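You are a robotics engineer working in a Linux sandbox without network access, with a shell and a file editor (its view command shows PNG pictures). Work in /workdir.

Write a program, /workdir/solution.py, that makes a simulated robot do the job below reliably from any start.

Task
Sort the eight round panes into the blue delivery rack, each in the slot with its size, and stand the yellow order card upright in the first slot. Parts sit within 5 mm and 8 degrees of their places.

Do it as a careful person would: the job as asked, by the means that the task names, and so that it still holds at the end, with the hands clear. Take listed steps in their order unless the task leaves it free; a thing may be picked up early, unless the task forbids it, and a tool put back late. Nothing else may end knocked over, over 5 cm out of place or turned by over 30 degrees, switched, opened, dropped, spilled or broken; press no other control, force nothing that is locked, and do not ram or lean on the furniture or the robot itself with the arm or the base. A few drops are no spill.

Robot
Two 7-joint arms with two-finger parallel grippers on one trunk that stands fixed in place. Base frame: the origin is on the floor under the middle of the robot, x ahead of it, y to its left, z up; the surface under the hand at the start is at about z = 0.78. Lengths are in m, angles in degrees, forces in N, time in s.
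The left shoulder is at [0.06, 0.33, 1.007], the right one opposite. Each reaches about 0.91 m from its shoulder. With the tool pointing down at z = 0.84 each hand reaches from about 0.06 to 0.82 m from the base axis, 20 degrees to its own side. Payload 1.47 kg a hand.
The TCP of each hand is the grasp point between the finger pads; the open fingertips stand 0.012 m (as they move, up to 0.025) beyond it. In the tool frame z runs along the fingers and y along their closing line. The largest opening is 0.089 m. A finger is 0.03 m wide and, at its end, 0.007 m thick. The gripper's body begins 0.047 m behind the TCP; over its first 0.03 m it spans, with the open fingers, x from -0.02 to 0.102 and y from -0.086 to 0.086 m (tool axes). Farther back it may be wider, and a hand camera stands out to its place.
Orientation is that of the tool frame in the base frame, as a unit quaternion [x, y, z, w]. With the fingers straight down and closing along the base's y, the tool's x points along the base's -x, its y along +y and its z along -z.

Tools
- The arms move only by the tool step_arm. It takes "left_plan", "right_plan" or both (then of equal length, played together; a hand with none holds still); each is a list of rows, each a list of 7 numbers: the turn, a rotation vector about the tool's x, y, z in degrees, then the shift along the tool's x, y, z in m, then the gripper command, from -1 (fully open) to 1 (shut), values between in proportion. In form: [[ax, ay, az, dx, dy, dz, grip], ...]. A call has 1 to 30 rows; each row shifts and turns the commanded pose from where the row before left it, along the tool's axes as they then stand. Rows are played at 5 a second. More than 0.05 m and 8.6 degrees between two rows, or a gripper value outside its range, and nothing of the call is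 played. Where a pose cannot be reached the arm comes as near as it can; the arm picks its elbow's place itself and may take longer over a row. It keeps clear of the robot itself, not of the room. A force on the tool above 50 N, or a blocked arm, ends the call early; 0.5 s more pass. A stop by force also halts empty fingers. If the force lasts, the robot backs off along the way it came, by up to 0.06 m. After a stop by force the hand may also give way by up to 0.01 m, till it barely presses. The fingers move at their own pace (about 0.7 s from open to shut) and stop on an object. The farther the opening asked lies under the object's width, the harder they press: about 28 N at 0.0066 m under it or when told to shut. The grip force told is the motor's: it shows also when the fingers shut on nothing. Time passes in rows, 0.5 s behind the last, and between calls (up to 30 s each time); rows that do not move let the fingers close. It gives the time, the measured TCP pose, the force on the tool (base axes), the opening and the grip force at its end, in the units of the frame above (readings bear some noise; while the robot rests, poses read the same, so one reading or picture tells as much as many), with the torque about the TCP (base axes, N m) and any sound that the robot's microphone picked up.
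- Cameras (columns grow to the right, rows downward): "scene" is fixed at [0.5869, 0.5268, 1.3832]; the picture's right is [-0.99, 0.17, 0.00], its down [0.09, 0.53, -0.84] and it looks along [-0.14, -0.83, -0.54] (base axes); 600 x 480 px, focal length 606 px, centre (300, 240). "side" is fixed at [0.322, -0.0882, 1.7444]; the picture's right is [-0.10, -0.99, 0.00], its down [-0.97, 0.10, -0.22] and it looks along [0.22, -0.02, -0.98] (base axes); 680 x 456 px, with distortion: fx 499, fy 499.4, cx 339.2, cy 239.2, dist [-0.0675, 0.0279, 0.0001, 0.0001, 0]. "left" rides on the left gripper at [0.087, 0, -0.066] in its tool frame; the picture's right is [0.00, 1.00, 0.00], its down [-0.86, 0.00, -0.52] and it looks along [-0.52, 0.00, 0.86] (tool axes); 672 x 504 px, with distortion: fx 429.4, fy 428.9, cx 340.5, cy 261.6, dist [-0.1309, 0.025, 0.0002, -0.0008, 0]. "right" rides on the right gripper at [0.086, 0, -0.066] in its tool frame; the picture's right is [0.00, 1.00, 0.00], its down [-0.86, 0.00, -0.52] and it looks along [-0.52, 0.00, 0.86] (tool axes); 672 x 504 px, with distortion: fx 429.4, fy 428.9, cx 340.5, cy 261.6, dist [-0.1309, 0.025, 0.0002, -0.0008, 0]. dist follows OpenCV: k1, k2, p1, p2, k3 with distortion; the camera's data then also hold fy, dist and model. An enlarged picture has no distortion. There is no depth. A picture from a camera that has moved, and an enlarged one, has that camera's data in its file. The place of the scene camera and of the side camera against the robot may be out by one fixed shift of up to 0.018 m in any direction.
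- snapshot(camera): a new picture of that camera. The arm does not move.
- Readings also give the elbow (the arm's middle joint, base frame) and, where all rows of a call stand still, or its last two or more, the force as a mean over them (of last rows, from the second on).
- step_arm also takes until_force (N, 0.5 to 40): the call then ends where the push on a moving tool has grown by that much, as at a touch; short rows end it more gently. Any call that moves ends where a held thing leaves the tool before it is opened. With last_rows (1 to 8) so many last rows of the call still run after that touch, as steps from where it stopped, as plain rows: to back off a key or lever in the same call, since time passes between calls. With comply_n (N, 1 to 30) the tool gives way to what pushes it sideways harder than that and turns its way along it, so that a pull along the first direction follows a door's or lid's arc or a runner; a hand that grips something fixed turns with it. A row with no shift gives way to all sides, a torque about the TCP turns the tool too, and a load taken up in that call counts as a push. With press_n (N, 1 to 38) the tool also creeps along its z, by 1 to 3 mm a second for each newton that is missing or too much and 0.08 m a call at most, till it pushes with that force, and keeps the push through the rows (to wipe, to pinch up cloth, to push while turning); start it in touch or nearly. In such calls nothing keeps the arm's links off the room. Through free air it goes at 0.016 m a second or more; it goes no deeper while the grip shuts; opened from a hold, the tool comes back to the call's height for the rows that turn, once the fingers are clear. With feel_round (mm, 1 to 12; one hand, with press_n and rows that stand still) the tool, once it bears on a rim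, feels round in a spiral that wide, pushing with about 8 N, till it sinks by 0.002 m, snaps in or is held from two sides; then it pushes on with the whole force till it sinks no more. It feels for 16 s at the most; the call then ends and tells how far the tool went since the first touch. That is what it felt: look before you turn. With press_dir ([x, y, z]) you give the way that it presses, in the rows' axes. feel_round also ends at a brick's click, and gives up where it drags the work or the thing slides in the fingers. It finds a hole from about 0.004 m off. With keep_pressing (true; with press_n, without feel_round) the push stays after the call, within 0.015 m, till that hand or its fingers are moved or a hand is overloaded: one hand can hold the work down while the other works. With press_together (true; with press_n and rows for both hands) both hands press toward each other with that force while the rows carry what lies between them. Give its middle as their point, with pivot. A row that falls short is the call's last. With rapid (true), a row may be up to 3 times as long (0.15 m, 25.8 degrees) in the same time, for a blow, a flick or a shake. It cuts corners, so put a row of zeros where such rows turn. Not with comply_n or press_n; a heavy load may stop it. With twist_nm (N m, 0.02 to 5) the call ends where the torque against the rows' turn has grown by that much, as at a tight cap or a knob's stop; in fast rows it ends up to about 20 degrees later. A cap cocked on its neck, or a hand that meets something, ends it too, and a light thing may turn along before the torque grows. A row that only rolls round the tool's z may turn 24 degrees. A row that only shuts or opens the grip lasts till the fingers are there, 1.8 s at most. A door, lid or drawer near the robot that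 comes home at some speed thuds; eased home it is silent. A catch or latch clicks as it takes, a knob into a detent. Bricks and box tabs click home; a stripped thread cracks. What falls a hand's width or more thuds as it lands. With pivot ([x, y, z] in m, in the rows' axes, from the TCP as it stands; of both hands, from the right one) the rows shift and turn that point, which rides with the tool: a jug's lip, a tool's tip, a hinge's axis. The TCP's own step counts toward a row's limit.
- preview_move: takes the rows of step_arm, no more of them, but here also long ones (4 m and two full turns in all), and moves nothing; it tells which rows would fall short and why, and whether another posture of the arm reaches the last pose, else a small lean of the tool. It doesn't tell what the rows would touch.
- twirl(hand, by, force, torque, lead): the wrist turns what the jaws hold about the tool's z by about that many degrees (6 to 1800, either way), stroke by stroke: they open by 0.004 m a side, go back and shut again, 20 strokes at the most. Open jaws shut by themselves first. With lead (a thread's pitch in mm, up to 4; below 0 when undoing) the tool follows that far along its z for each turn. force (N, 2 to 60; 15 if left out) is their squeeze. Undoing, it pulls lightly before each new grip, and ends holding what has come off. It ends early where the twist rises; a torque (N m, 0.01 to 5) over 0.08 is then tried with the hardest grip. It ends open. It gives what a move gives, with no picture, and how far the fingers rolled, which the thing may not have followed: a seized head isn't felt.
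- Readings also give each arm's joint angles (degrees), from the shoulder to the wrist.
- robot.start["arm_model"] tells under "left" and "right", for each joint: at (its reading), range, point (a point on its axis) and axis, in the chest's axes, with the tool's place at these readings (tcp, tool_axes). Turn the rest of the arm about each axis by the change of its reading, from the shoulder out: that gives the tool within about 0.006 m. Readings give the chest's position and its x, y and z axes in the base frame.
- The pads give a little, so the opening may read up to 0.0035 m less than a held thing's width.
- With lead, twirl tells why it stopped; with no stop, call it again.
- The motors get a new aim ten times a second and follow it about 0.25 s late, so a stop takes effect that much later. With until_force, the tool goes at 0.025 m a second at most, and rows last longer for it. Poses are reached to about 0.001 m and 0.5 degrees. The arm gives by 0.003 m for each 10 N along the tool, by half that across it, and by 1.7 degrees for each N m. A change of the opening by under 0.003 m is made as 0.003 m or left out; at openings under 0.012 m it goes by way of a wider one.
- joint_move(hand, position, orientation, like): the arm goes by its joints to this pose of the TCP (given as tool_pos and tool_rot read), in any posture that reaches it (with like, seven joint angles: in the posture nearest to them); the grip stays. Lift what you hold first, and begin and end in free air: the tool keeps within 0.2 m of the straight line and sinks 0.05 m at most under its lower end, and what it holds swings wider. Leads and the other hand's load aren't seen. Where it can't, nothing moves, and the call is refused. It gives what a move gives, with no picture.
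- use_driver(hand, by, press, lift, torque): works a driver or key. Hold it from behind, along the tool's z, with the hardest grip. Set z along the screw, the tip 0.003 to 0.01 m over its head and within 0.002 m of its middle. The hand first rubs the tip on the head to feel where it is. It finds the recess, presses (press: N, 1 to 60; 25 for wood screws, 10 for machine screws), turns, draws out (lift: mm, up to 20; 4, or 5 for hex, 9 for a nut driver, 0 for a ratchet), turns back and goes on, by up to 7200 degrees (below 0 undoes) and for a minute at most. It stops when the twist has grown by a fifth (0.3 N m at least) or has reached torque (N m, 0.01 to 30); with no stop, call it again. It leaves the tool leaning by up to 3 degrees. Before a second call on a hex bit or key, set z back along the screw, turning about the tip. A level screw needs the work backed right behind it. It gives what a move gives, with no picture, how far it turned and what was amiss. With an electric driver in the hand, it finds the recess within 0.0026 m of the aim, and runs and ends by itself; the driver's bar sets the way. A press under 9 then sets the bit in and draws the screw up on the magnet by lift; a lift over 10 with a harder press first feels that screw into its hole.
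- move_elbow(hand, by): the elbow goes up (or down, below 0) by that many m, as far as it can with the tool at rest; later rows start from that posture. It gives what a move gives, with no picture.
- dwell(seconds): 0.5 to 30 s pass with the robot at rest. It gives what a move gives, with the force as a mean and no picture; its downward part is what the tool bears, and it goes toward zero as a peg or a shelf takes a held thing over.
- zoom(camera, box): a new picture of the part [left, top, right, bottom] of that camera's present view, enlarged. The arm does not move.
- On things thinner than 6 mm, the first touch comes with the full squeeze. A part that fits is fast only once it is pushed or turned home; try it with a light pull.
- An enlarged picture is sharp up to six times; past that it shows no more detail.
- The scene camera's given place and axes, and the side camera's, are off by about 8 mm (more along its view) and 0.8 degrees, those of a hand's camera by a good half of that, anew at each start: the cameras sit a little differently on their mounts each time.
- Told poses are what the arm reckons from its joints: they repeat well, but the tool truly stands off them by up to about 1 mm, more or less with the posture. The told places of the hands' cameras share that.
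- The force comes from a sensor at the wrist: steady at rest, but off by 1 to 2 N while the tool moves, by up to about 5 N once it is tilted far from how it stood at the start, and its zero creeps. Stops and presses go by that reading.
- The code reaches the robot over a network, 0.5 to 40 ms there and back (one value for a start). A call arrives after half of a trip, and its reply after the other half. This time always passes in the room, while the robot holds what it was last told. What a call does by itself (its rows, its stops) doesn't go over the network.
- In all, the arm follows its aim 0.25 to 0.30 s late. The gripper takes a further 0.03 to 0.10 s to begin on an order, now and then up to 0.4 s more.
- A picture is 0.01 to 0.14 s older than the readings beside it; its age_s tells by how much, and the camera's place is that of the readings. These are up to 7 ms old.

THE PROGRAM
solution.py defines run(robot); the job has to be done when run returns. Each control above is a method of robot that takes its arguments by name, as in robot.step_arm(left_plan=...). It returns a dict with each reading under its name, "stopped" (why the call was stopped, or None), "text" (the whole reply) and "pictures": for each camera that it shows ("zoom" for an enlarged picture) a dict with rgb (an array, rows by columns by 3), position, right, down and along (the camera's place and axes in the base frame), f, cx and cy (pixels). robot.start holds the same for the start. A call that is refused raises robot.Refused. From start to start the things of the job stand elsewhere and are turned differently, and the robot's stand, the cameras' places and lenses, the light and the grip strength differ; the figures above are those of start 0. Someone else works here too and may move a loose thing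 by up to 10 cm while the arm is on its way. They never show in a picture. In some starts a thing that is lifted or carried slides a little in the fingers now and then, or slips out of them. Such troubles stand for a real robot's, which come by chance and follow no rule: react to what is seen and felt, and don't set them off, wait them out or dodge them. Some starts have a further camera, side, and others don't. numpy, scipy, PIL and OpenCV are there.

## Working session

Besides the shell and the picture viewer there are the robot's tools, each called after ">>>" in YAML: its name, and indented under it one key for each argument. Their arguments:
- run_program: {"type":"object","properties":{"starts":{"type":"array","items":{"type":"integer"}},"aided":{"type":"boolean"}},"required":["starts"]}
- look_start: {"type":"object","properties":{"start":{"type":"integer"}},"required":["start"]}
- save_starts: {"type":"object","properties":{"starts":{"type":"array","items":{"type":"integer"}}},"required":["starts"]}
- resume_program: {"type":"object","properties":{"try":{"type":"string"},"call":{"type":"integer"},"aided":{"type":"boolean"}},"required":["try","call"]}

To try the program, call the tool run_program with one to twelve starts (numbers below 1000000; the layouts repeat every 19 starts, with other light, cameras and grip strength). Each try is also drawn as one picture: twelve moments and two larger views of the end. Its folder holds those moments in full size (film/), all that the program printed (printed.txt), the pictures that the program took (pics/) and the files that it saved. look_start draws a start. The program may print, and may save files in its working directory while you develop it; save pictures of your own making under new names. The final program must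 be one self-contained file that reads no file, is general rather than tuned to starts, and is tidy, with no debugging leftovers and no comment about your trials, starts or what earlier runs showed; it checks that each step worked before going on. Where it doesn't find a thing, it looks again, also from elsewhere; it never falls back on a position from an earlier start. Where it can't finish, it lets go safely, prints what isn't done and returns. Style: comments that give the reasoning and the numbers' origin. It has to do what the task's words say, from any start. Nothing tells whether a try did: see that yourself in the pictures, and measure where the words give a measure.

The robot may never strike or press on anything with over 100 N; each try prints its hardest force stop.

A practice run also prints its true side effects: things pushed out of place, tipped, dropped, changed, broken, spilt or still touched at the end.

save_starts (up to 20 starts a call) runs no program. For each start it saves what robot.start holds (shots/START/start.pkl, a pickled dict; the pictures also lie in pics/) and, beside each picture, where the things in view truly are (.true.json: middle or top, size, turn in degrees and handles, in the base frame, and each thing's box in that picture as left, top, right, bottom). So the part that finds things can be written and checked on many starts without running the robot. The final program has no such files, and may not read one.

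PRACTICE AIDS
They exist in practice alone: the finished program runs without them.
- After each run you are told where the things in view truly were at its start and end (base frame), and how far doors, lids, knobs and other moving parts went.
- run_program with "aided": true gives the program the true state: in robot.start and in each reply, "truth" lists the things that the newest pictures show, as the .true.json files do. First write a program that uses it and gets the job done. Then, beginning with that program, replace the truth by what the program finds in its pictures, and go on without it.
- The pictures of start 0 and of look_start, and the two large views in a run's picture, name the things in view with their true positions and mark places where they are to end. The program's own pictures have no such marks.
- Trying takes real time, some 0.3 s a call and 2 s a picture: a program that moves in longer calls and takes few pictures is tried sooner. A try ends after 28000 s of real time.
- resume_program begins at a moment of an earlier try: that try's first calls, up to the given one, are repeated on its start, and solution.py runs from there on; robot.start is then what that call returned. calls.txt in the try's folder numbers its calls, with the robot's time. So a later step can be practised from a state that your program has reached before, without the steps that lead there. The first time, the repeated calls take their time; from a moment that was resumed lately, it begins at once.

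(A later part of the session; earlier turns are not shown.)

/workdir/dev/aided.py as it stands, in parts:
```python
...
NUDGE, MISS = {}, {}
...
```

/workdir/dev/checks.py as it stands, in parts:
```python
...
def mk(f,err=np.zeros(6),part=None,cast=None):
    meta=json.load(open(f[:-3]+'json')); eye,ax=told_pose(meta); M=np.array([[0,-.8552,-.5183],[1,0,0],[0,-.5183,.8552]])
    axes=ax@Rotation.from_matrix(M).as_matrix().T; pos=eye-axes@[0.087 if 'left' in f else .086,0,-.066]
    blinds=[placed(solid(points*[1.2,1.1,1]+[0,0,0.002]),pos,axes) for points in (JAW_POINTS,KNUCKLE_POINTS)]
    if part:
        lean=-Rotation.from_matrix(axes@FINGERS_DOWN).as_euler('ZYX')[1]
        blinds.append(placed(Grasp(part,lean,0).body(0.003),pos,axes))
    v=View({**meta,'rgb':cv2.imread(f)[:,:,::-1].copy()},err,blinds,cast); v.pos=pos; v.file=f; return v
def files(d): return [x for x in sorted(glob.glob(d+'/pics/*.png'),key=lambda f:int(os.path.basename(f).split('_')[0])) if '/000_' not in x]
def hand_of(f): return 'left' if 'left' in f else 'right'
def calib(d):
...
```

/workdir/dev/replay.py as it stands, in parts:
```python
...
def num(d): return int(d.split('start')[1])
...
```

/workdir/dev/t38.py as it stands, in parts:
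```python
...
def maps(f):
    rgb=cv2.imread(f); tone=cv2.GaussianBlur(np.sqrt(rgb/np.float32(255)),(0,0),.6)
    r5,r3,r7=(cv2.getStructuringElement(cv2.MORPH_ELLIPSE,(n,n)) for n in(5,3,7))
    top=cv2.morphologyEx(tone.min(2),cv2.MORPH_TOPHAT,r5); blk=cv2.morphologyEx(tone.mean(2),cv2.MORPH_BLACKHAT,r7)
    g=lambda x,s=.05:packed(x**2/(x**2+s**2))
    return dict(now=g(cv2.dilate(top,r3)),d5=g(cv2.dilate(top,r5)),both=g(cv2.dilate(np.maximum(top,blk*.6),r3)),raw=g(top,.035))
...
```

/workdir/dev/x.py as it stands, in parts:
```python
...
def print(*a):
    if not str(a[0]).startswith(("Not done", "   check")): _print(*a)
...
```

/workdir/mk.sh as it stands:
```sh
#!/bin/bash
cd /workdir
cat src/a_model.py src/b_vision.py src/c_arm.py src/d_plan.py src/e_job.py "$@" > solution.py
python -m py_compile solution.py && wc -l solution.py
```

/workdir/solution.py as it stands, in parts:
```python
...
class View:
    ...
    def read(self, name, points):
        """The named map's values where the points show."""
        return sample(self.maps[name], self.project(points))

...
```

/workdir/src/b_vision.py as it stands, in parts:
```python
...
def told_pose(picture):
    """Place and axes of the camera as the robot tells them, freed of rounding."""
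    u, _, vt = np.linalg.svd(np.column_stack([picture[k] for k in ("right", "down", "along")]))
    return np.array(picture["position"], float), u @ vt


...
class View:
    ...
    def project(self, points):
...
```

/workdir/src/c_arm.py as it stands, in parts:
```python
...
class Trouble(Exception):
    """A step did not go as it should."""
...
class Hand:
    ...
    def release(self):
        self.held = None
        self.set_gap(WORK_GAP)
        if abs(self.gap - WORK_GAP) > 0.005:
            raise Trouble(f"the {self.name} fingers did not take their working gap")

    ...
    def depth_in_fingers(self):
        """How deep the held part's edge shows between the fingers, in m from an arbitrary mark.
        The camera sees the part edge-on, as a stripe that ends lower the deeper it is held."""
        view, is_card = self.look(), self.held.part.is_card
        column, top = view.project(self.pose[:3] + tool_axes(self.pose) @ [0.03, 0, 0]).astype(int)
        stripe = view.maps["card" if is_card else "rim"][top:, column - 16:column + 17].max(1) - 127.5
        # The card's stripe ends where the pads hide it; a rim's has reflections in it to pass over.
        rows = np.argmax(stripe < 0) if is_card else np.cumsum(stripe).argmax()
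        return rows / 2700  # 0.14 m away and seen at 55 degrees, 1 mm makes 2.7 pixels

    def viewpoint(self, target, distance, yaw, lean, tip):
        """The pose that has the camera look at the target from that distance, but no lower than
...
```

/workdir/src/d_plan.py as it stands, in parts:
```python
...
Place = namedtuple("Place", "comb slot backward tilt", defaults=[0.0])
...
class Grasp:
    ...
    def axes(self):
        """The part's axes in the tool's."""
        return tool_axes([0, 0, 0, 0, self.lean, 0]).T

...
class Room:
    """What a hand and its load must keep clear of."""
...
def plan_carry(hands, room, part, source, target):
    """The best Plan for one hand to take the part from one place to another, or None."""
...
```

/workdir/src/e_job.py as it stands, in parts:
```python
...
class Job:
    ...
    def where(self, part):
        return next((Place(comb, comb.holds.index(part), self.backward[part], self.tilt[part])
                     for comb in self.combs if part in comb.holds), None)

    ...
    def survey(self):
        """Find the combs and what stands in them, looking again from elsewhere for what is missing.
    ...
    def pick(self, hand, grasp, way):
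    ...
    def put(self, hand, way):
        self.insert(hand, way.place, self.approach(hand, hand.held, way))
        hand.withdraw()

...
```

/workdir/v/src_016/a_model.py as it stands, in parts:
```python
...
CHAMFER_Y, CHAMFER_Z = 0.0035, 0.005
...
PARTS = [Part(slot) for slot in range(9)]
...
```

View /workdir/v/slid.png

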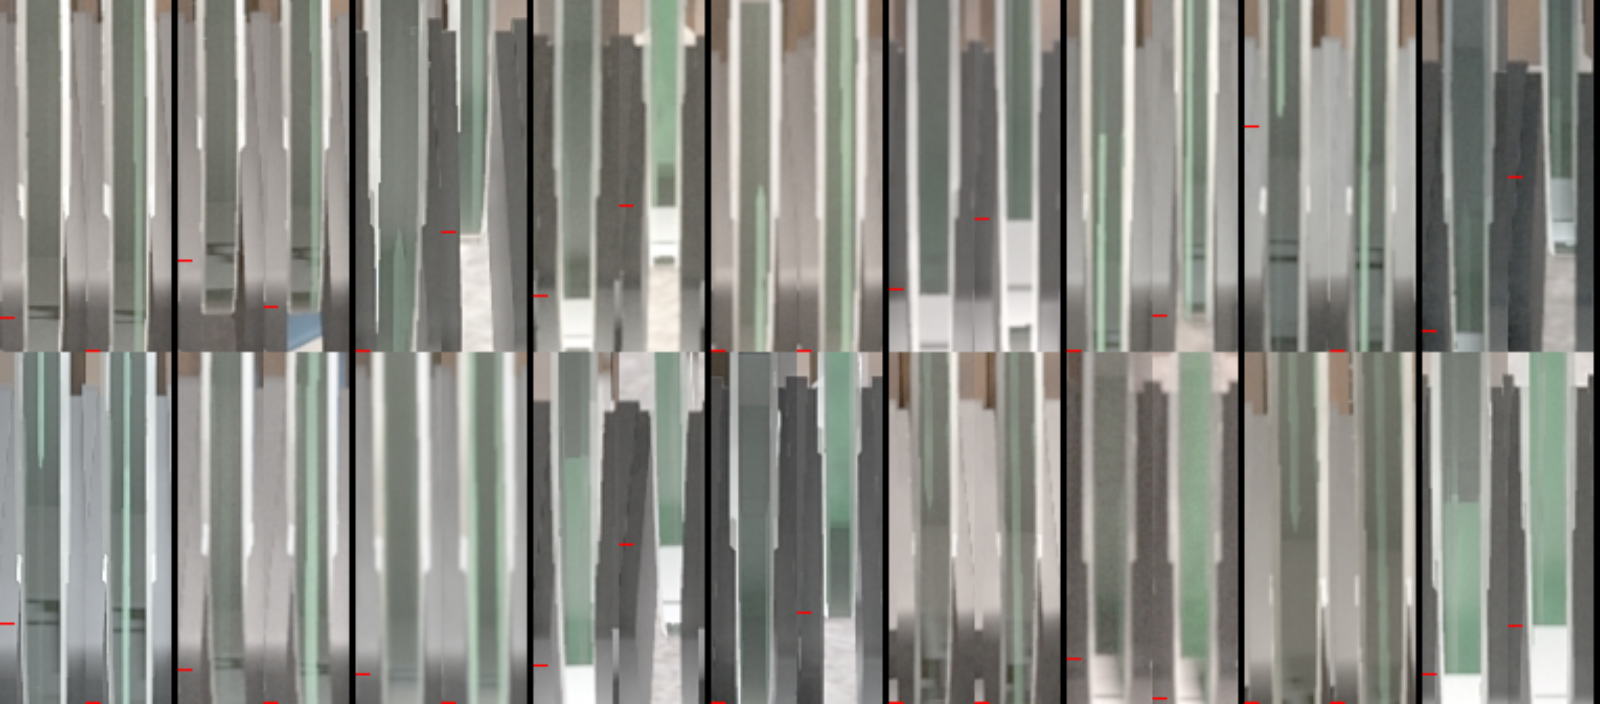

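```bash
cd /workdir; python - <<'E'
def sub(f,a,b):
    s=open(f).read(); assert s.count(a)==1,(f,a,s.count(a)); open(f,'w').write(s.replace(a,b))
C='src/c_arm.py'
sub(C,'''        stripe = view.maps["card" if is_card else "rim"][top:, column - 16:column + 17].max(1) - 127.5
        # The card's stripe ends where the pads hide it; a rim's has reflections in it to pass over.
        rows = np.argmax(stripe < 0) if is_card else np.cumsum(stripe).argmax()
''','''        stripe = view.maps["card" if is_card else "rim"][top:, column - 16:column + 17]
        if is_card:  # 12 pixels wide or more; past its end a thin tinted line may run on between the pads
            rows = np.argmax(cv2.erode(stripe, np.ones((1, 9), np.uint8)).max(1) < 128)
        else:        # a rim has reflections in it, which a running sum passes over
            rows = np.cumsum(stripe.max(1) - 127.5).argmax()
''')
E
./mk.sh; python - <<'E'
import numpy as np,cv2
a=np.zeros((50,100),np.uint8); a[:20,40:55]=255; s=a[3:,30:63]
print(np.argmax(cv2.erode(s, np.ones((1, 9), np.uint8)).max(1) < 128))
E
awk 'length>120' solution.py; sed -n '/^class Job/,$p' solution.py
```

```text
1179 solution.py
17
class Job:
    def __init__(self, robot):
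        self.hands = [Hand(robot, "left"), Hand(robot, "right")]
        self.combs = self.stand, self.rack = Comb("stand"), Comb("rack")
        self.calibrated = False
        self.bar = dict.fromkeys(self.combs, IN_PLACE)
        self.attempts = dict.fromkeys(PARTS, 0)
        self.backward, self.tilt = dict.fromkeys(PARTS, False), dict.fromkeys(PARTS, 0.0)
        self.lost = set()   # parts that show in no slot
        self.stuck = set()  # parts for which there is no plan until another one has been moved
        self.refused = set()  # (part, comb, slot) where the part would not go in
        self.begun = None

    # --- Getting about -----------------------------------------------------------------------
    def park(self, hand):
        place = np.array(PARK) * [1, hand.side, 1]
        if np.linalg.norm(hand.pose[:3] - place) > 0.02:
            wind = np.clip(hand.pose[3] - hand.heading(hand.pose), -2, 2)
            pose = np.array([*place, hand.heading(place) + wind, 0, 0])
            hand.travel(pose)
            if hand.held:
                hand.swing(pose)

    def travel(self, hand, pose):
        """One hand at a time works over the table."""
        for other in self.hands:
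            if other is not hand:
                self.park(other)
        hand.travel(pose)

    # --- Knowing where things are ------------------------------------------------------------
    def where(self, part):
        return next((Place(comb, comb.holds.index(part), self.backward[part], self.tilt[part])
                     for comb in self.combs if part in comb.holds), None)

    def is_home(self, part):
        return self.rack.holds[part.slot] is part and not self.tilt[part]

    def holder(self):
        return next((hand for hand in self.hands if hand.held), None)

    def tour(self, hand, ahead, outward):
        middle = np.mean([comb.pose[:2] for comb in self.combs], axis=0) if self.calibrated else MIDDLE
        outward = max(outward + hand.side * middle[1], -0.05)  # an arm doesn't reach far across
        stops = [hand.viewpoint([middle[0] + ahead, hand.side * (outward - y), TABLE + 0.03], 0.42,
                                -hand.side * yaw, lean, -hand.side * tip) for y, yaw, lean, tip in TOUR]
        if abs(stops[-1][3] - hand.pose[3]) < abs(stops[0][3] - hand.pose[3]):
            stops.reverse()
        views = []
        for pose in stops:
            with contextlib.suppress(FellShort):  # a picture from nearly there serves as well
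                self.travel(hand, pose)
            views.append(hand.look())
        hand.cast = np.median([view.cast for view in views], axis=0)
        return views

    def calibrate(self, tours):
        """Work out how each hand's camera sits on its mount, and find the combs with that; false if
        the pictures don't tell."""
        def adopt(hand, error):
            hand.error = error
            for view in tours[hand]:
                view.eye, view.axes = corrected(view.told, error)

        for hand, views in tours.items():
            error = mount_error(views)
            if error is None:
                return False
            adopt(hand, error)
        all_views = sum(tours.values(), [])
        if not self.find_combs(all_views):
            return False
        # Features fix the camera's place along the fingers only weakly; the table's height does it well.
        for hand, views in tours.items():
            high = np.mean([fit_comb(comb, comb.pose, views, free_height=True)[0][2] for comb in self.combs]) - TABLE
            adopt(hand, hand.error + high * np.array([0, -0.52, 0.86, 0, 0, 0]))
        for comb in self.combs:
            comb.pose = fit_comb(comb, comb.pose, all_views)[0]
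        self.calibrated = True
        return True

    def find_combs(self, views):
        for comb in self.combs:
            pose = find_comb(comb, views)
            if pose is None:
                return False
            if comb.pose is not None and np.linalg.norm((pose - comb.pose)[:2]) > 0.006:
                print(f"The {comb.name} has been moved.")
                self.bar[comb] = IN_PLACE
            comb.pose = pose
        return True

    def read_slots(self, views, least):
        """Give each part the slot that shows it best, all told. Gives the parts that show in none."""
        holder = self.holder()
        parts = [part for part in PARTS if not (holder and part is holder.held.part)]
        places = list(itertools.product(self.combs, range(9)))
        # What is known from before or by touch counts a little, so that only clear sight overrules it.
        scores = np.array([[part_score(comb, slot, part, views) + 0.1 * (comb.holds[slot] is part)
                            for comb, slot in places] for part in parts])
        for comb in self.combs:
            comb.holds = [None] * 9
        for i, k in zip(*linear_sum_assignment(np.maximum(scores, least), maximize=True)):
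            if scores[i, k] > least:
                comb, slot = places[k]
                comb.holds[slot] = parts[i]
                self.tilt[parts[i]] = card_tilt(comb, slot, views) if parts[i].is_card else 0.0
        return {part for part in parts if not self.where(part)}

    def survey(self):
        """Find the combs and what stands in them, looking again from elsewhere for what is missing.
        False if the combs are not to be found."""
        missing = None
        for aim, least in zip(AIMS, PRESENT):
            inner_first = sorted(self.hands, key=lambda hand: abs(hand.pose[1]))
            tours = {hand: self.tour(hand, *aim) for hand in inner_first}
            views = sum(tours.values(), [])
            if self.find_combs(views) if self.calibrated else self.calibrate(tours):
                missing = self.read_slots(views, least)
                if missing <= self.lost:
                    break
        if missing is not None:
            self.lost = missing
        return missing is not None

    def check(self, hand, comb, shifts, leniency):
        """Look whether the comb is still within these distances of its place, and refine its pose
        from this viewpoint."""
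        other = self.rack if comb is self.stand else self.stand
        views, others = [hand.look()], [other.outer(), *other.contents()]
        # The camera's height may be out by 3 mm. Held to a wrong height, the fit would take one
        # edge of each chamfer for the other.
        pose, merit = max((try_pose(comb, comb.pose + [0, 0, z, 0], views, others, shift=shift, free_height=True)
                           for z in (0, -0.003, 0.003) for shift in shifts), key=lambda fit: fit[1])
        if merit < leniency * self.bar[comb]:
            # Should a survey find it unmoved, it merely shows badly, and less has to do next time.
            self.bar[comb] *= 0.8
            raise Trouble(f"the {comb.name} does not show where it stood")
        comb.pose = at_height(pose, TABLE)

    # --- Handling one part -------------------------------------------------------------------
    def approach(self, hand, grasp, way):
        """To just over the slot. Gives the tool's pose for the part standing in it."""
        lifted, bend, above = way.poses
        self.travel(hand, above)
        # The two hands may disagree by 5 mm, but a wide search alone can settle on a wrong edge.
        self.check(hand, way.place.comb, (0.004, 0.007), 1)
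        hand.advance(bend, lifted)
        self.check(hand, way.place.comb, (0.002,), 0.7)  # from close by, the model's small faults show more
        seated = grasp.pose(hand, way.place)
        hand.trail.append(at_height(seated, lifted[2]))
        hand.go(hand.trail[-1])
        return seated

    def insert(self, hand, place, seated, slide=0.0):
        """Lower the held part until it stands in the slot, and let go."""
        part = hand.held.part
        # A touch lower than the chamfers can only be within the slot. A slide lets the part touch
        # sooner; the picture tells it only roughly, so half of it is allowed for.
        limit = seated[2] + RIB_TOP - CHAMFER_Z - part.bottom - 0.001 + slide / 2
        # The V centres a pane along its slot; the card has to pass between two flat-topped end stops.
        steps = [(x, y) for x, y in CROSS if part.is_card or x == 0]
        pace = 0.002 if part.is_card else 0.005  # a harder touch on one corner would turn it in the pads
        spot = lowest = (0, 0)
        touches, clear = {}, hand.trail[-1][2]
        while spot:
            aim = seated + [*turn_z(place.comb.pose[3])[:2, :2] @ spot * STEP, -0.008, 0, 0, 0]
            if touches:
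                hand.go(at_height(hand.pose, clear), at_height(aim, clear))
            if not hand.feel_to(aim, step=pace):
                raise Trouble(f"{part.name} met no floor in its slot")
            if hand.pose[2] < limit:
                if hand.pose[2] > seated[2] + slide + 0.004:  # it may merely have rubbed on a wall
                    hand.feel_to(aim, step=pace)
                place.comb.holds[place.slot] = part
                self.backward[part], self.tilt[part] = place.backward, place.tilt
                return hand.release()
            touches[spot] = hand.pose[2]
            if touches[spot] < touches[lowest] - 0.0007:  # touches on one level repeat to 0.3 mm
                lowest = spot
            around = [(lowest[0] + x, lowest[1] + y) for x, y in steps]
            spot = next((spot for spot in around if spot not in touches), None)
        self.refused.add((part, place.comb, place.slot))
        raise Trouble(f"{part.name} would not go into its slot")

    def pick(self, hand, grasp, way):
        part, place = grasp.part, way.place
        seated = self.approach(hand, grasp, way)
        for last in (False, False, True):
            if hand.feel_to(seated):
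                raise Trouble(f"the fingers touched something on their way down over {part.name}")
            hand.set_gap(0)
            place.comb.holds[place.slot] = None
            if not EMPTY_GAP < hand.gap < part.thick + 0.003:
                hand.release()
                raise Trouble(f"the fingers did not close on {part.name}")
            hand.held = grasp
            depth = hand.depth_in_fingers()
            if hand.feel_to(hand.trail[-1], 2 * TOUCH):  # the heaviest pane itself weighs 2 N
                self.insert(hand, place, seated)
                raise Trouble(f"{part.name} stuck in its slot")
            slide = depth - hand.depth_in_fingers()
            if slide < MAX_SLIDE or last:
                break
            print(f"{part.name.capitalize()} slid {1000 * slide:.0f} mm in the fingers: taking a new grip.")
            self.insert(hand, place, seated, slide)
        hand.trail.pop()
        hand.withdraw()

    def put(self, hand, way):
        self.insert(hand, way.place, self.approach(hand, hand.held, way))
        hand.withdraw()

    # --- Choosing what to do -----------------------------------------------------------------
    def spare_places(self, part):
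        barred = self.refused | {(part, self.rack, part.slot)}
        return [Place(comb, slot, backward) for comb in self.combs for slot in range(0 if part.is_card else 1, 9)
                for backward in (False, True) if not comb.holds[slot] and (part, comb, slot) not in barred]

    def plan_home(self, part, backward):
        """Straight to the part's own slot, or else to a spare one from where the other hand or
        another grip gets it there."""
        if self.rack.holds[part.slot] not in (None, part):
            return None
        room, source, home = Room(self.combs, part), self.where(part), Place(self.rack, part.slot, backward)
        if direct := plan_carry(self.hands, room, part, source, home):
            return direct
        plans = []
        for place in self.spare_places(part):
            first = plan_carry(self.hands, room, part, source, place)
            if first and (second := plan_carry(self.hands, room, part, place, home)):
                plans.append(first._replace(cost=first.cost + second.cost))
        return cheapest(plans)

    def plan_room(self, part):
        """A move that takes another part out of this one's way."""
        def hinders(other, place):
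            # In its slot, or so near and so much taller that the hand, which spans two slots to
            # each side, has no room.
            return any(comb is place.comb and abs(slot - place.slot) < np.clip(other.slot - part.slot, 1, 3)
                       for comb, slot in (self.where(part)[:2], (self.rack, part.slot)))

        for other in PARTS[::-1]:
            source = self.where(other)
            if other is not part and source and hinders(other, source):
                room = Room(self.combs, other)
                if plan := cheapest(plan_carry(self.hands, room, other, source, place)
                                    for place in self.spare_places(other) if not hinders(other, place)):
                    return plan
        return None

    def unload(self, hand):
        """Stand the held part in its own slot or, where that keeps failing, in any other."""
        part = hand.held.part
        room, way = Room(self.combs, part), None
        if self.attempts[part] <= MAX_ATTEMPTS // 2 and not self.rack.holds[part.slot]:
            way = find_way(hand, room, hand.held, Place(self.rack, part.slot, False))
        way = way or cheapest(find_way(hand, room, hand.held, place) for place in self.spare_places(part))
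        if not way:
            raise Trouble(f"no slot is within reach for {part.name}")
        self.put(hand, way)

    def let_go(self, hand):
        """A part that is still held at the end goes into any slot or, as the last resort, is lowered
        until it rests on something."""
        if hand.held:
            with contextlib.suppress(Trouble):
                self.unload(hand)
        if hand.held:
            hand.trail.append(hand.pose)
            if not hand.feel_to(at_height(hand.pose, TABLE + FINGERTIP)):
                raise Trouble(f"there is nothing under {hand.held.part.name} to set it on")
            hand.release()

    def next_part(self):
        """Largest first, as on the leaflet: then no taller pane stands by in the stand, and one
        side is always free in the rack. A part once begun is seen through."""
        if self.holder():
            return self.holder().held.part
        waiting = [part for part in PARTS[::-1] if self.where(part) and not self.is_home(part)
                   and self.attempts[part] < MAX_ATTEMPTS and part not in self.stuck]
        if self.begun not in waiting:
            self.begun = waiting[0] if waiting else None
        return self.begun

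    def deliver(self, part):
        """One move for this part's sake. It ends with its writing to the front if it possibly can."""
        if hand := self.holder():
            self.attempts[part] += 1
            self.unload(hand)
        elif plan := self.plan_home(part, False) or self.plan_home(part, True) or self.plan_room(part):
            self.attempts[part] += 1
            self.stuck.clear()
            self.pick(plan.hand, plan.grasp, plan.way_out)
            self.put(plan.hand, plan.way_in)
        else:
            print(f"There is no safe way for {part.name} as things stand.")
            self.stuck.add(part)

    def work(self):
        """A survey comes first, after each trouble, and last, as the check that nothing is left to do."""
        for hand in self.hands:
            hand.release()
        for _ in range(MAX_SURVEYS):
            part = None
            try:
                if not self.survey():
                    return print("Giving up: the stand and the rack were not both found.")
                if not self.next_part():
                    return
                while part := self.next_part():
                    self.deliver(part)
            except Trouble as trouble:
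                print(f"Looking again: {trouble}.")
                if part:
                    self.attempts[part] += 1
                for hand in self.hands:
                    hand.withdraw()
        print("Giving up: the troubles don't end.")


def run(robot):
    job = Job(robot)
    try:
        job.work()
    except (Trouble, robot.Refused) as trouble:
        print(f"Giving up: {trouble}.")
    for hand in job.hands:
        for step in (Hand.withdraw, job.let_go, Hand.withdraw, job.park):
            try:
                step(hand)
            except (Trouble, robot.Refused) as trouble:
                print(f"While clearing the work: {trouble}.")
    undone = [part for part in PARTS if not job.is_home(part)]
    for part in undone:
        if place := job.where(part):
            print(f"Not done: {part.name} stands {'askew ' if place.tilt else ''}"
                  f"in slot {place.slot + 1} of the {place.comb.name}.")
        else:
            print(f"Not done: {part.name} is in no slot.")
    if not undone:
        print("The eight panes and the order card stand in their slots.")
```

```bash
cd /workdir/dev; cat > t68.py <<'E'
from checks import *
M=np.array([[0,-.8552,-.5183],[1,0,0],[0,-.5183,.8552]])
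def tool(g):
    meta=json.load(open(g[:-3]+'json')); eye,ax=told_pose(meta); axes=ax@Rotation.from_matrix(M).as_matrix().T; return eye-axes@[.0865,0,-.066],axes
def prof(g,C,card):
    e,cast=C[hand_of(g)]; v=mk(g,e,None,cast); pos,axes=tool(g)
    column,top=v.project(v.pos+axes@[.03,0,0]).astype(int); st=v.maps['card' if card else 'rim'][top:,column-16:column+17]
    r=np.argmax(cv2.erode(st,np.ones((1,9),np.uint8)).max(1)<128) if card else np.cumsum(st.max(1)-127.5).argmax()
    return r,cv2.imread(g)[top-30:top+130,column-20:column+21]
out=[]
for d in sorted(glob.glob('/workdir/runs/01[4-6]_start*')+glob.glob('/workdir/runs/027_start*'))[int(sys.argv[1])::2]:
    F=files(d)
    if len(F)!=78: continue
    C=calib(d)
    for i in range(9):
        G=F[12+6*i:18+6*i]; out.append((num(d),8-i,*[prof(G[k],C,i==8) for k in (2,3,5)]))
pickle.dump(out,open(f'/workdir/v/t68_{sys.argv[1]}.pkl','wb'))
E
export OMP_NUM_THREADS=1; python t68.py 0 & python t68.py 1; wait; python - <<'E'
import pickle,numpy as np,cv2
R=sorted(sum((pickle.load(open(f'/workdir/v/t68_{k}.pkl','rb')) for k in (0,1)),[]),key=lambda r:r[0]); ims=[]; D=[]
for s,n,(a,ia),(m,im_),(b,ib) in R:
    d=(a-b)/2.7; D.append((d,n==0))
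    if d>5:
        print(s,n,a,m,b,end=' | ')
        for im,r in ((ia,a),(ib,b)):
            im=np.pad((np.sqrt(im/255.)*255).astype(np.uint8),((0,160-len(im)),(0,0),(0,0))); im[min(159,30+r),:7]=(0,0,255); ims.append(im)
        ims.append(np.zeros((160,3,3),np.uint8))
D=np.array(D); print()
for c in (0,1): print(np.histogram(D[D[:,1]==c,0],[-50,-9,-6,-3,-1,1,3,6,9,15,50])[0])
ims=ims[:60]; k=(len(ims)//3+1)//2*3; a,b=np.hstack(ims[:k]),np.hstack(ims[k:]); b=np.pad(b,((0,0),(0,a.shape[1]-b.shape[1]),(0,0)))
cv2.imwrite('/workdir/v/slid.png',cv2.resize(np.vstack([a,b]),None,fx=1600/a.shape[1],fy=2.2))
E
```

```text
36 8 164 164 123 | 36 2 144 146 127 | 40 4 159 199 126 | 40 2 147 149 112 | 42 5 160 160 118 | 47 7 152 152 95 | 47 5 152 152 102 | 47 4 156 156 110 | 47 3 147 147 115 | 47 2 149 150 97 | 47 1 136 137 109 | 48 5 147 148 107 | 48 3 145 145 107 | 48 2 114 143 98 | 49 7 110 100 84 | 59 2 154 156 116 | 63 4 148 149 129 | 63 1 132 132 114 | 66 7 158 158 101 | 66 5 151 151 101 | 66 4 179 180 144 | 66 3 149 149 120 | 66 2 148 148 120 | 66 1 144 145 120 | 
[90 13  7 22 24  5  8  4 11  8]
[ 0  0  0  6 15  1  2  0  0  0]
```

View /workdir/v/slid.png

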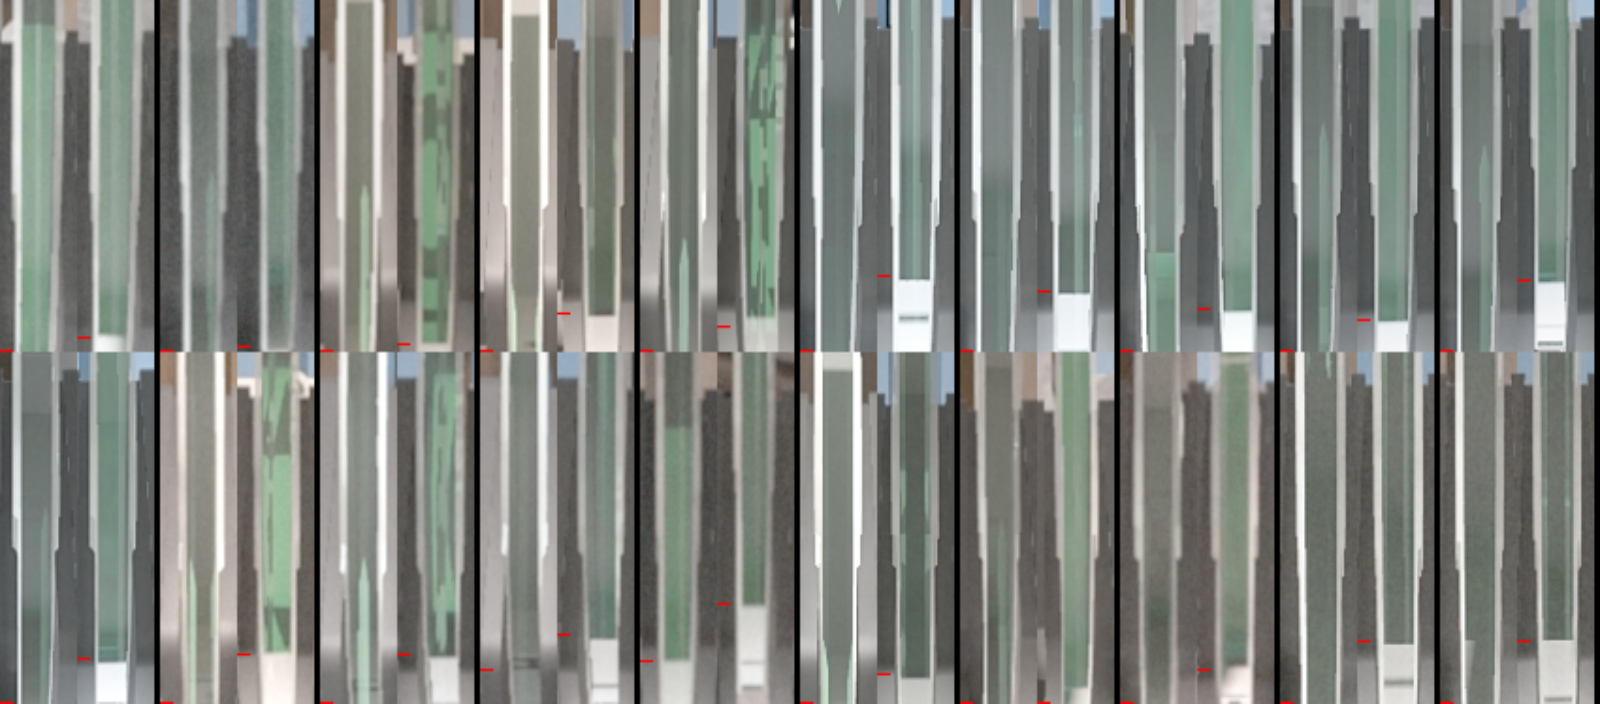

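```bash
cd /workdir; python - <<'E'
def sub(f,a,b):
    s=open(f).read(); assert s.count(a)==1,(f,a,s.count(a)); open(f,'w').write(s.replace(a,b))
J='src/e_job.py'
sub(J,'''                lowest = spot
            around = [(lowest[0] + x, lowest[1] + y) for x, y in steps]
            spot = next((spot for spot in around if spot not in touches), None)
''','''                lowest = spot
            # After an unseen slide, the highest touch tells where the comb's top is met.
            limit = max(limit, touches[spot] - 2 * CHAMFER_Z)
            around = [(lowest[0] + x, lowest[1] + y) for x, y in steps]
            spot = lowest if touches[lowest] < limit else next((s for s in around if s not in touches), None)
''')
sub(J,'''        self.lost = set()   # parts that show in no slot
        self.stuck = set()  # parts for which there is no plan until another one has been moved
''','''        self.lost = set()     # parts that show in no slot
        self.stuck = set()    # parts for which there is no plan until another one has been moved
''')
E
cat > dev/x.py <<'E'
class T(Job):
    def work(s):
        for hand in s.hands: hand.release()
        s.survey(); card = PARTS[0]
        for k in range(4):
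            source = s.where(card); to = s.rack if source.comb is s.stand else s.stand
            plan = plan_carry(s.hands, Room(s.combs, card), card, source, Place(to, 0, False))
            s.pick(plan.hand, plan.grasp, plan.way_out); n = s.robot.n
            if k == 3: break
            MISS[0] = [np.array([(0, 0), (2, 0), (0, -2.5)][k])]
            s.put(plan.hand, plan.way_in)
            t = [t for t in s.robot.snapshot(camera="scene")["truth"] + s.robot.snapshot(camera=plan.hand.name)["truth"] if t["name"] == "order card"]
            print(k, s.robot.n - n, t and (t[0]["tilt"], t[0]["foot_top_z"]))
        raise Trouble("test")
    def insert(s, hand, place, seated, slide=0): return Job0.insert(s, hand, place, seated - [0, 0, 0.021, 0, 0, 0], slide)
Job0 = Job.__mro__[1]; Job = T
_run2 = run
def run(robot):
    if "arm_model" not in robot.start:
        robot.start["arm_model"] = {h: {"point": [[0.06, s * 0.33, 0.0]]} for h, s in (("left", 1), ("right", -1))}
        robot.start.setdefault("chest position", [0, 0, 1.0071])
    _run2(robot)
E
./mk.sh dev/logger.py dev/aided.py dev/x.py;  awk 'length>120' src/*
```

```text
1283 solution.py
```

>>> resume_program:
  try: "020_start51"
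  call: 202
  aided: true

```text
start 51: the program ran to its end; ended at 689 s after 160 calls; force stops 0; side effects: none; picture: runs/028_start51/film.png
truly, at the start (base frame, m): delivery rack middle [0.571, -0.038, 0.809], turned -2.0 degrees; round pane middle [0.516, 0.256, 0.854], turned -102.0 degrees; round pane middle [0.546, 0.25, 0.837], turned -102.0 degrees; round pane middle [0.577, 0.244, 0.866], turned -102.0 degrees; round pane middle [0.607, 0.237, 0.849], turned -102.0 degrees; round pane middle [0.637, 0.231, 0.878], turned -102.0 degrees; round pane middle [0.668, 0.225, 0.843], turned -102.0 degrees; round pane middle [0.698, 0.219, 0.872], turned -102.0 degrees; round pane middle [0.728, 0.213, 0.86], turned -102.0 degrees; order card middle [0.485, 0.262, 0.842], turned -102.0 degrees; pane stand middle [0.607, 0.237, 0.809], turned -102.0 degrees
truly, at the end (base frame, m): delivery rack middle [0.571, -0.038, 0.809], turned -2.0 degrees; round pane middle [0.557, -0.038, 0.854], turned -2.0 degrees; round pane middle [0.553, -0.13, 0.837], turned -2.0 degrees; round pane middle [0.56, 0.024, 0.866], turned -2.0 degrees; round pane middle [0.556, -0.069, 0.849], turned -2.0 degrees; round pane middle [0.563, 0.086, 0.878], turned -2.0 degrees; round pane middle [0.555, -0.1, 0.843], turned -2.0 degrees; round pane middle [0.561, 0.055, 0.872], turned -2.0 degrees; round pane middle [0.559, -0.007, 0.86], turned -3.0 degrees; order card middle [0.554, -0.161, 0.842], turned -2.0 degrees
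S 28 1.6 0-------- -12345678 0.55 0.13
0 17 (0, [0.814, 0.87])
1 29 (0, [0.814, 0.87])
2 19 (0, [0.814, 0.87])
Giving up: test.
The eight panes and the order card stand in their slots.
```

```bash
cd /workdir; ./mk.sh; awk 'length>120' solution.py; cp solution.py v/solution_029.py; python - <<'E'
import ast,re
s=open('/workdir/solution.py').read(); t=ast.parse(s)
names=[n.id for n in ast.walk(t) if isinstance(n,ast.Name) and isinstance(n.ctx,ast.Load)]+[n.attr for n in ast.walk(t) if isinstance(n,ast.Attribute) and isinstance(n.ctx,ast.Load)]
defs=[n.name for n in ast.walk(t) if isinstance(n,(ast.FunctionDef,ast.ClassDef))]+[n.id for n in ast.walk(t) if isinstance(n,ast.Name) and isinstance(n.ctx,ast.Store)]+[n.attr for n in ast.walk(t) if isinstance(n,ast.Attribute) and isinstance(n.ctx,ast.Store)]
print('unused',sorted(set(defs)-set(names))); print(re.findall(r'open\(|truth|pickle|imread|imwrite',s))
E
```

```text
1181 solution.py
unused ['_', '__init__', 'run', 'shadow']
[]
```

>>> run_program:
  starts: [71,72,73,74,75,76,77,78,79,80]

```text
start 71: the program ran to its end; ended at 535 s after 291 calls; force stops 0; side effects: none; picture: runs/029_start71/film.png
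truly, at the start (base frame, m): delivery rack middle [0.63, -0.055, 0.809], turned 39.0 degrees; round pane middle [0.527, 0.201, 0.854], turned -81.0 degrees; round pane middle [0.557, 0.206, 0.837], turned -81.0 degrees; round pane middle [0.588, 0.211, 0.866], turned -81.0 degrees; round pane middle [0.619, 0.216, 0.849], turned -81.0 degrees; round pane middle [0.649, 0.221, 0.878], turned -81.0 degrees; round pane middle [0.68, 0.225, 0.843], turned -81.0 degrees; round pane middle [0.71, 0.23, 0.872], turned -81.0 degrees; round pane middle [0.741, 0.235, 0.86], turned -81.0 degrees; order card middle [0.496, 0.196, 0.842], turned -81.0 degrees
truly, at the end (base frame, m): delivery rack middle [0.63, -0.055, 0.809], turned 39.0 degrees; round pane middle [0.619, -0.064, 0.855], turned 39.0 degrees; round pane middle [0.677, -0.136, 0.837], turned 39.0 degrees; round pane middle [0.58, -0.016, 0.866], turned 39.0 degrees; round pane middle [0.639, -0.089, 0.849], turned 39.0 degrees; round pane middle [0.541, 0.032, 0.878], turned 39.0 degrees; round pane middle [0.658, -0.112, 0.843], turned 39.0 degrees; round pane middle [0.561, 0.009, 0.872], turned 39.0 degrees; round pane middle [0.6, -0.04, 0.86], turned 39.0 degrees; order card middle [0.697, -0.161, 0.842], turned 39.0 degrees
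The eight panes and the order card stand in their slots.

start 72: the program ran to its end; ended at 453 s after 241 calls; force stops 0; side effects: none; picture: runs/029_start72/film.png
truly, at the start (base frame, m): delivery rack middle [0.432, -0.177, 0.809], turned 33.0 degrees; round pane middle [0.344, 0.167, 0.854], turned -104.0 degrees; round pane middle [0.374, 0.159, 0.837], turned -104.0 degrees; round pane middle [0.404, 0.152, 0.866], turned -104.0 degrees; round pane middle [0.434, 0.144, 0.849], turned -104.0 degrees; round pane middle [0.464, 0.137, 0.878], turned -104.0 degrees; round pane middle [0.494, 0.129, 0.843], turned -104.0 degrees; round pane middle [0.524, 0.121, 0.872], turned -104.0 degrees; round pane middle [0.555, 0.114, 0.86], turned -104.0 degrees; order card middle [0.314, 0.175, 0.842], turned -104.0 degrees; pane stand middle [0.434, 0.144, 0.809], turned -104.0 degrees; leaflet middle [0.726, -0.074, 0.913], turned -92.0 degrees; curled sandpaper middle [0.621, -0.382, 0.801], its own corners [[0.658, -0.407, 0.83], [0.583, -0.36, 0.83], [0.592, -0.344, 0.81], [0.667, -0.39, 0.809]], 36% lying open
truly, at the end (base frame, m): delivery rack middle [0.432, -0.177, 0.809], turned 33.0 degrees; round pane middle [0.421, -0.184, 0.854], turned 33.0 degrees; round pane middle [0.471, -0.263, 0.837], turned 33.0 degrees; round pane middle [0.387, -0.133, 0.866], turned 33.0 degrees; round pane middle [0.438, -0.211, 0.849], turned 33.0 degrees; round pane middle [0.353, -0.08, 0.878], turned 33.0 degrees; round pane middle [0.454, -0.237, 0.843], turned 33.0 degrees; round pane middle [0.37, -0.107, 0.872], turned 33.0 degrees; round pane middle [0.404, -0.159, 0.86], turned 33.0 degrees; order card middle [0.488,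 -0.288, 0.842], turned 33.0 degrees
The eight panes and the order card stand in their slots.

start 73: the program ran to its end; ended at 429 s after 245 calls; force stops 0; side effects: none; picture: runs/029_start73/film.png
truly, at the start (base frame, m): delivery rack middle [0.548, -0.237, 0.809], turned -76.0 degrees; round pane middle [0.471, 0.05, 0.854], turned -71.0 degrees; round pane middle [0.501, 0.06, 0.837], turned -71.0 degrees; round pane middle [0.53, 0.07, 0.866], turned -71.0 degrees; round pane middle [0.559, 0.081, 0.849], turned -71.0 degrees; round pane middle [0.588, 0.091, 0.878], turned -71.0 degrees; round pane middle [0.618, 0.101, 0.843], turned -71.0 degrees; round pane middle [0.647, 0.112, 0.872], turned -71.0 degrees; round pane middle [0.676, 0.122, 0.86], turned -71.0 degrees; order card middle [0.442, 0.04, 0.842], turned -71.0 degrees
truly, at the end (base frame, m): delivery rack middle [0.548, -0.237, 0.809], turned -76.0 degrees; round pane middle [0.544, -0.223, 0.854], turned -76.0 degrees; round pane middle [0.454, -0.246, 0.837], turned -75.0 degrees; round pane middle [0.604, -0.208, 0.866], turned -76.0 degrees; round pane middle [0.514, -0.231, 0.849], turned -75.0 degrees; round pane middle [0.664, -0.192, 0.878], turned -75.0 degrees; round pane middle [0.485, -0.238, 0.843], turned -75.0 degrees; round pane middle [0.634, -0.2, 0.872], turned -76.0 degrees; round pane middle [0.574, -0.215, 0.86], turned -76.0 degrees; order card middle [0.423, -0.255, 0.842], turned -76.0 degrees
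The eight panes and the order card stand in their slots.

start 74: the program ran to its end; ended at 455 s after 245 calls; force stops 0; side effects: none; picture: runs/029_start74/film.png
truly, at the start (base frame, m): delivery rack middle [0.514, -0.193, 0.809], turned -78.0 degrees; round pane middle [0.441, 0.025, 0.854], turned -68.0 degrees; round pane middle [0.469, 0.037, 0.837], turned -68.0 degrees; round pane middle [0.498, 0.048, 0.866], turned -68.0 degrees; round pane middle [0.527, 0.06, 0.849], turned -68.0 degrees; round pane middle [0.556, 0.071, 0.878], turned -68.0 degrees; round pane middle [0.584, 0.083, 0.843], turned -68.0 degrees; round pane middle [0.613, 0.095, 0.872], turned -68.0 degrees; round pane middle [0.642, 0.106, 0.86], turned -68.0 degrees; order card middle [0.412, 0.013, 0.842], turned -68.0 degrees; pane stand middle [0.527, 0.06, 0.809], turned -68.0 degrees
truly, at the end (base frame, m): delivery rack middle [0.514, -0.193, 0.809], turned -78.0 degrees; round pane middle [0.512, -0.18, 0.854], turned -78.0 degrees; round pane middle [0.421, -0.199, 0.837], turned -78.0 degrees; round pane middle [0.572, -0.167, 0.866], turned -78.0 degrees; round pane middle [0.482, -0.186, 0.849], turned -78.0 degrees; round pane middle [0.633, -0.154, 0.878], turned -78.0 degrees; round pane middle [0.451, -0.193, 0.843], turned -78.0 degrees; round pane middle [0.603, -0.16, 0.872], turned -78.0 degrees; round pane middle [0.541, -0.173, 0.86], turned -78.0 degrees; order card middle [0.39, -0.206, 0.842], turned -78.0 degrees
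The eight panes and the order card stand in their slots.

start 75: the program ran to its end; ended at 505 s after 266 calls; force stops 0; side effects: none; picture: runs/029_start75/film.png
truly, at the start (base frame, m): delivery rack middle [0.513, -0.245, 0.809], turned 134.0 degrees; round pane middle [0.439, 0.079, 0.854], turned -108.0 degrees; round pane middle [0.468, 0.07, 0.837], turned -108.0 degrees; round pane middle [0.498, 0.06, 0.866], turned -108.0 degrees; round pane middle [0.527, 0.05, 0.849], turned -108.0 degrees; round pane middle [0.557, 0.041, 0.878], turned -108.0 degrees; round pane middle [0.586, 0.031, 0.843], turned -108.0 degrees; round pane middle [0.615, 0.021, 0.872], turned -108.0 degrees; round pane middle [0.645, 0.012, 0.86], turned -108.0 degrees; order card middle [0.409, 0.089, 0.842], turned -108.0 degrees; pane stand middle [0.527, 0.05, 0.809], turned -108.0 degrees
truly, at the end (base frame, m): delivery rack middle [0.513, -0.245, 0.809], turned 134.0 degrees; round pane middle [0.523, -0.255, 0.854], turned 134.0 degrees; round pane middle [0.589, -0.191, 0.837], turned 134.0 degrees; round pane middle [0.478, -0.298, 0.866], turned 134.0 degrees; round pane middle [0.545, -0.233, 0.849], turned 134.0 degrees; round pane middle [0.433, -0.341, 0.878], turned 134.0 degrees; round pane middle [0.567, -0.212, 0.843], turned 134.0 degrees; round pane middle [0.455, -0.32, 0.872], turned 134.0 degrees; round pane middle [0.5, -0.277, 0.86], turned 134.0 degrees; order card middle [0.613, -0.169, 0.842], turned 134.0 degrees
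The 125 mm pane slid 20 mm in the fingers: taking a new grip.
The 85 mm pane slid 20 mm in the fingers: taking a new grip.
The 85 mm pane slid 25 mm in the fingers: taking a new grip.
The eight panes and the order card stand in their slots.

start 76: the program ran to its end; ended at 514 s after 272 calls; force stops 0; side effects: none; picture: runs/029_start76/film.png
truly, at the start (base frame, m): delivery rack middle [0.576, -0.243, 0.809], turned 150.0 degrees; round pane middle [0.47, 0.064, 0.854], turned -100.0 degrees; round pane middle [0.5, 0.059, 0.837], turned -100.0 degrees; round pane middle [0.531, 0.053, 0.866], turned -100.0 degrees; round pane middle [0.561, 0.048, 0.849], turned -100.0 degrees; round pane middle [0.592, 0.043, 0.878], turned -100.0 degrees; round pane middle [0.622, 0.038, 0.843], turned -100.0 degrees; round pane middle [0.653, 0.033, 0.872], turned -100.0 degrees; round pane middle [0.684, 0.027, 0.86], turned -100.0 degrees; order card middle [0.439, 0.069, 0.842], turned -100.0 degrees; pane stand middle [0.561, 0.048, 0.809], turned -100.0 degrees
truly, at the end (base frame, m): delivery rack middle [0.576, -0.243, 0.809], turned 150.0 degrees; round pane middle [0.589, -0.25, 0.854], turned 150.0 degrees; round pane middle [0.635, -0.17, 0.837], turned 151.0 degrees; round pane middle [0.558, -0.304, 0.866], turned 150.0 degrees; round pane middle [0.604, -0.224, 0.849], turned 151.0 degrees; round pane middle [0.527, -0.358, 0.878], turned 150.0 degrees; round pane middle [0.619, -0.196, 0.843], turned 150.0 degrees; round pane middle [0.542, -0.331, 0.872], turned 150.0 degrees; round pane middle [0.573, -0.277, 0.86], turned 150.0 degrees; order card middle [0.65, -0.143, 0.842], turned 150.0 degrees
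Looking again: the stand does not show where it stood.
The eight panes and the order card stand in their slots.

start 77: the program ran to its end; ended at 472 s after 248 calls; force stops 0; side effects: none; picture: runs/029_start77/film.png
truly, at the start (base frame, m): delivery rack middle [0.519, -0.102, 0.809], turned 110.0 degrees; round pane middle [0.409, 0.152, 0.854], turned -99.0 degrees; round pane middle [0.44, 0.147, 0.837], turned -99.0 degrees; round pane middle [0.47, 0.142, 0.866], turned -99.0 degrees; round pane middle [0.501, 0.137, 0.849], turned -99.0 degrees; round pane middle [0.532, 0.132, 0.878], turned -99.0 degrees; round pane middle [0.562, 0.127, 0.843], turned -99.0 degrees; round pane middle [0.593, 0.122, 0.872], turned -99.0 degrees; round pane middle [0.624, 0.117, 0.86], turned -99.0 degrees; order card middle [0.379, 0.156, 0.842], turned -99.0 degrees; pane stand middle [0.501, 0.137, 0.809], turned -99.0 degrees
truly, at the end (base frame, m): delivery rack middle [0.519, -0.102, 0.809], turned 110.0 degrees; round pane middle [0.523, -0.116, 0.855], turned 110.0 degrees; round pane middle [0.61, -0.084, 0.837], turned 110.0 degrees; round pane middle [0.465, -0.137, 0.866], turned 110.0 degrees; round pane middle [0.552, -0.105, 0.849], turned 110.0 degrees; round pane middle [0.407, -0.158, 0.878], turned 110.0 degrees; round pane middle [0.582, -0.094, 0.843], turned 110.0 degrees; round pane middle [0.436, -0.147, 0.872], turned 110.0 degrees; round pane middle [0.495, -0.126, 0.86], turned 110.0 degrees; order card middle [0.64, -0.074, 0.842], turned 110.0 degrees
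The eight panes and the order card stand in their slots.

start 78: the program ran to its end; ended at 542 s after 286 calls; force stops 0; side effects: none; picture: runs/029_start78/film.png
truly, at the start (base frame, m): delivery rack middle [0.526, -0.091, 0.809], turned 83.0 degrees; round pane middle [0.409, 0.211, 0.854], turned -91.0 degrees; round pane middle [0.44, 0.21, 0.837], turned -91.0 degrees; round pane middle [0.471, 0.209, 0.866], turned -91.0 degrees; round pane middle [0.502, 0.208, 0.849], turned -91.0 degrees; round pane middle [0.533, 0.208, 0.878], turned -91.0 degrees; round pane middle [0.564, 0.207, 0.843], turned -91.0 degrees; round pane middle [0.595, 0.206, 0.872], turned -91.0 degrees; round pane middle [0.626, 0.205, 0.86], turned -91.0 degrees; order card middle [0.378, 0.211, 0.842], turned -91.0 degrees; pane stand middle [0.502, 0.208, 0.809], turned -91.0 degrees
truly, at the end (base frame, m): delivery rack middle [0.526, -0.091, 0.809], turned 83.0 degrees; round pane middle [0.524, -0.104, 0.854], turned 83.0 degrees; round pane middle [0.616, -0.115, 0.837], turned 83.0 degrees; round pane middle [0.462, -0.097, 0.866], turned 83.0 degrees; round pane middle [0.554, -0.108, 0.849], turned 83.0 degrees; round pane middle [0.4, -0.09, 0.878], turned 83.0 degrees; round pane middle [0.585, -0.112, 0.843], turned 83.0 degrees; round pane middle [0.432, -0.093, 0.872], turned 83.0 degrees; round pane middle [0.493, -0.101, 0.86], turned 83.0 degrees; order card middle [0.647, -0.118, 0.842], turned 83.0 degrees
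Looking again: the 95 mm pane slipped out of the fingers.
The eight panes and the order card stand in their slots.

start 79: the program ran to its end; ended at 489 s after 270 calls; force stops 0; side effects: none; picture: runs/029_start79/film.png
truly, at the start (base frame, m): delivery rack middle [0.574, -0.169, 0.809], turned -10.0 degrees; round pane middle [0.435, 0.134, 0.854], turned -91.0 degrees; round pane middle [0.466, 0.133, 0.837], turned -91.0 degrees; round pane middle [0.497, 0.133, 0.866], turned -91.0 degrees; round pane middle [0.528, 0.132, 0.849], turned -91.0 degrees; round pane middle [0.559, 0.131, 0.878], turned -91.0 degrees; round pane middle [0.59, 0.131, 0.843], turned -91.0 degrees; round pane middle [0.621, 0.13, 0.872], turned -91.0 degrees; round pane middle [0.652, 0.13, 0.86], turned -91.0 degrees; order card middle [0.404, 0.134, 0.842], turned -91.0 degrees; pane stand middle [0.528, 0.132, 0.809], turned -91.0 degrees
truly, at the end (base frame, m): delivery rack middle [0.574, -0.169, 0.809], turned -10.0 degrees; round pane middle [0.56, -0.166, 0.854], turned -10.0 degrees; round pane middle [0.543, -0.258, 0.837], turned -10.0 degrees; round pane middle [0.571, -0.106, 0.866], turned -10.0 degrees; round pane middle [0.554, -0.197, 0.849], turned -10.0 degrees; round pane middle [0.582, -0.044, 0.878], turned -10.0 degrees; round pane middle [0.549, -0.227, 0.843], turned -10.0 degrees; round pane middle [0.577, -0.075, 0.872], turned -10.0 degrees; round pane middle [0.566, -0.137, 0.86], turned -10.0 degrees; order card middle [0.538, -0.288, 0.842], turned -10.0 degrees
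Looking again: the stand does not show where it stood.
The eight panes and the order card stand in their slots.

start 80: the program ran to its end; ended at 444 s after 237 calls; force stops 0; side effects: none; picture: runs/029_start80/film.png
truly, at the start (base frame, m): delivery rack middle [0.474, -0.219, 0.809], turned 82.0 degrees; round pane middle [0.403, 0.082, 0.854], turned -100.0 degrees; round pane middle [0.434, 0.077, 0.837], turned -100.0 degrees; round pane middle [0.464, 0.071, 0.866], turned -100.0 degrees; round pane middle [0.495, 0.066, 0.849], turned -100.0 degrees; round pane middle [0.525, 0.061, 0.878], turned -100.0 degrees; round pane middle [0.556, 0.055, 0.843], turned -100.0 degrees; round pane middle [0.586, 0.05, 0.872], turned -100.0 degrees; round pane middle [0.617, 0.044, 0.86], turned -100.0 degrees; order card middle [0.373, 0.088, 0.842], turned -100.0 degrees; pane stand middle [0.495, 0.066, 0.809], turned -100.0 degrees; curled sandpaper middle [0.671, -0.432, 0.801], its own corners [[0.708, -0.457, 0.83], [0.633, -0.41, 0.83], [0.642, -0.394, 0.81], [0.717, -0.44, 0.809]], 36% lying open; leaflet middle [0.786, -0.133, 0.913], turned -87.0 degrees
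truly, at the end (base frame, m): delivery rack middle [0.474, -0.219, 0.809], turned 82.0 degrees; round pane middle [0.472, -0.233, 0.854], turned 81.0 degrees; round pane middle [0.564, -0.246, 0.837], turned 81.0 degrees; round pane middle [0.41, -0.223, 0.866], turned 82.0 degrees; round pane middle [0.503, -0.237, 0.849], turned 82.0 degrees; round pane middle [0.35, -0.214, 0.878], turned 82.0 degrees; round pane middle [0.534, -0.242, 0.843], turned 81.0 degrees; round pane middle [0.381, -0.219, 0.872], turned 82.0 degrees; round pane middle [0.441, -0.228, 0.86], turned 81.0 degrees; order card middle [0.595, -0.251, 0.842], turned 82.0 degrees
The eight panes and the order card stand in their slots.
```

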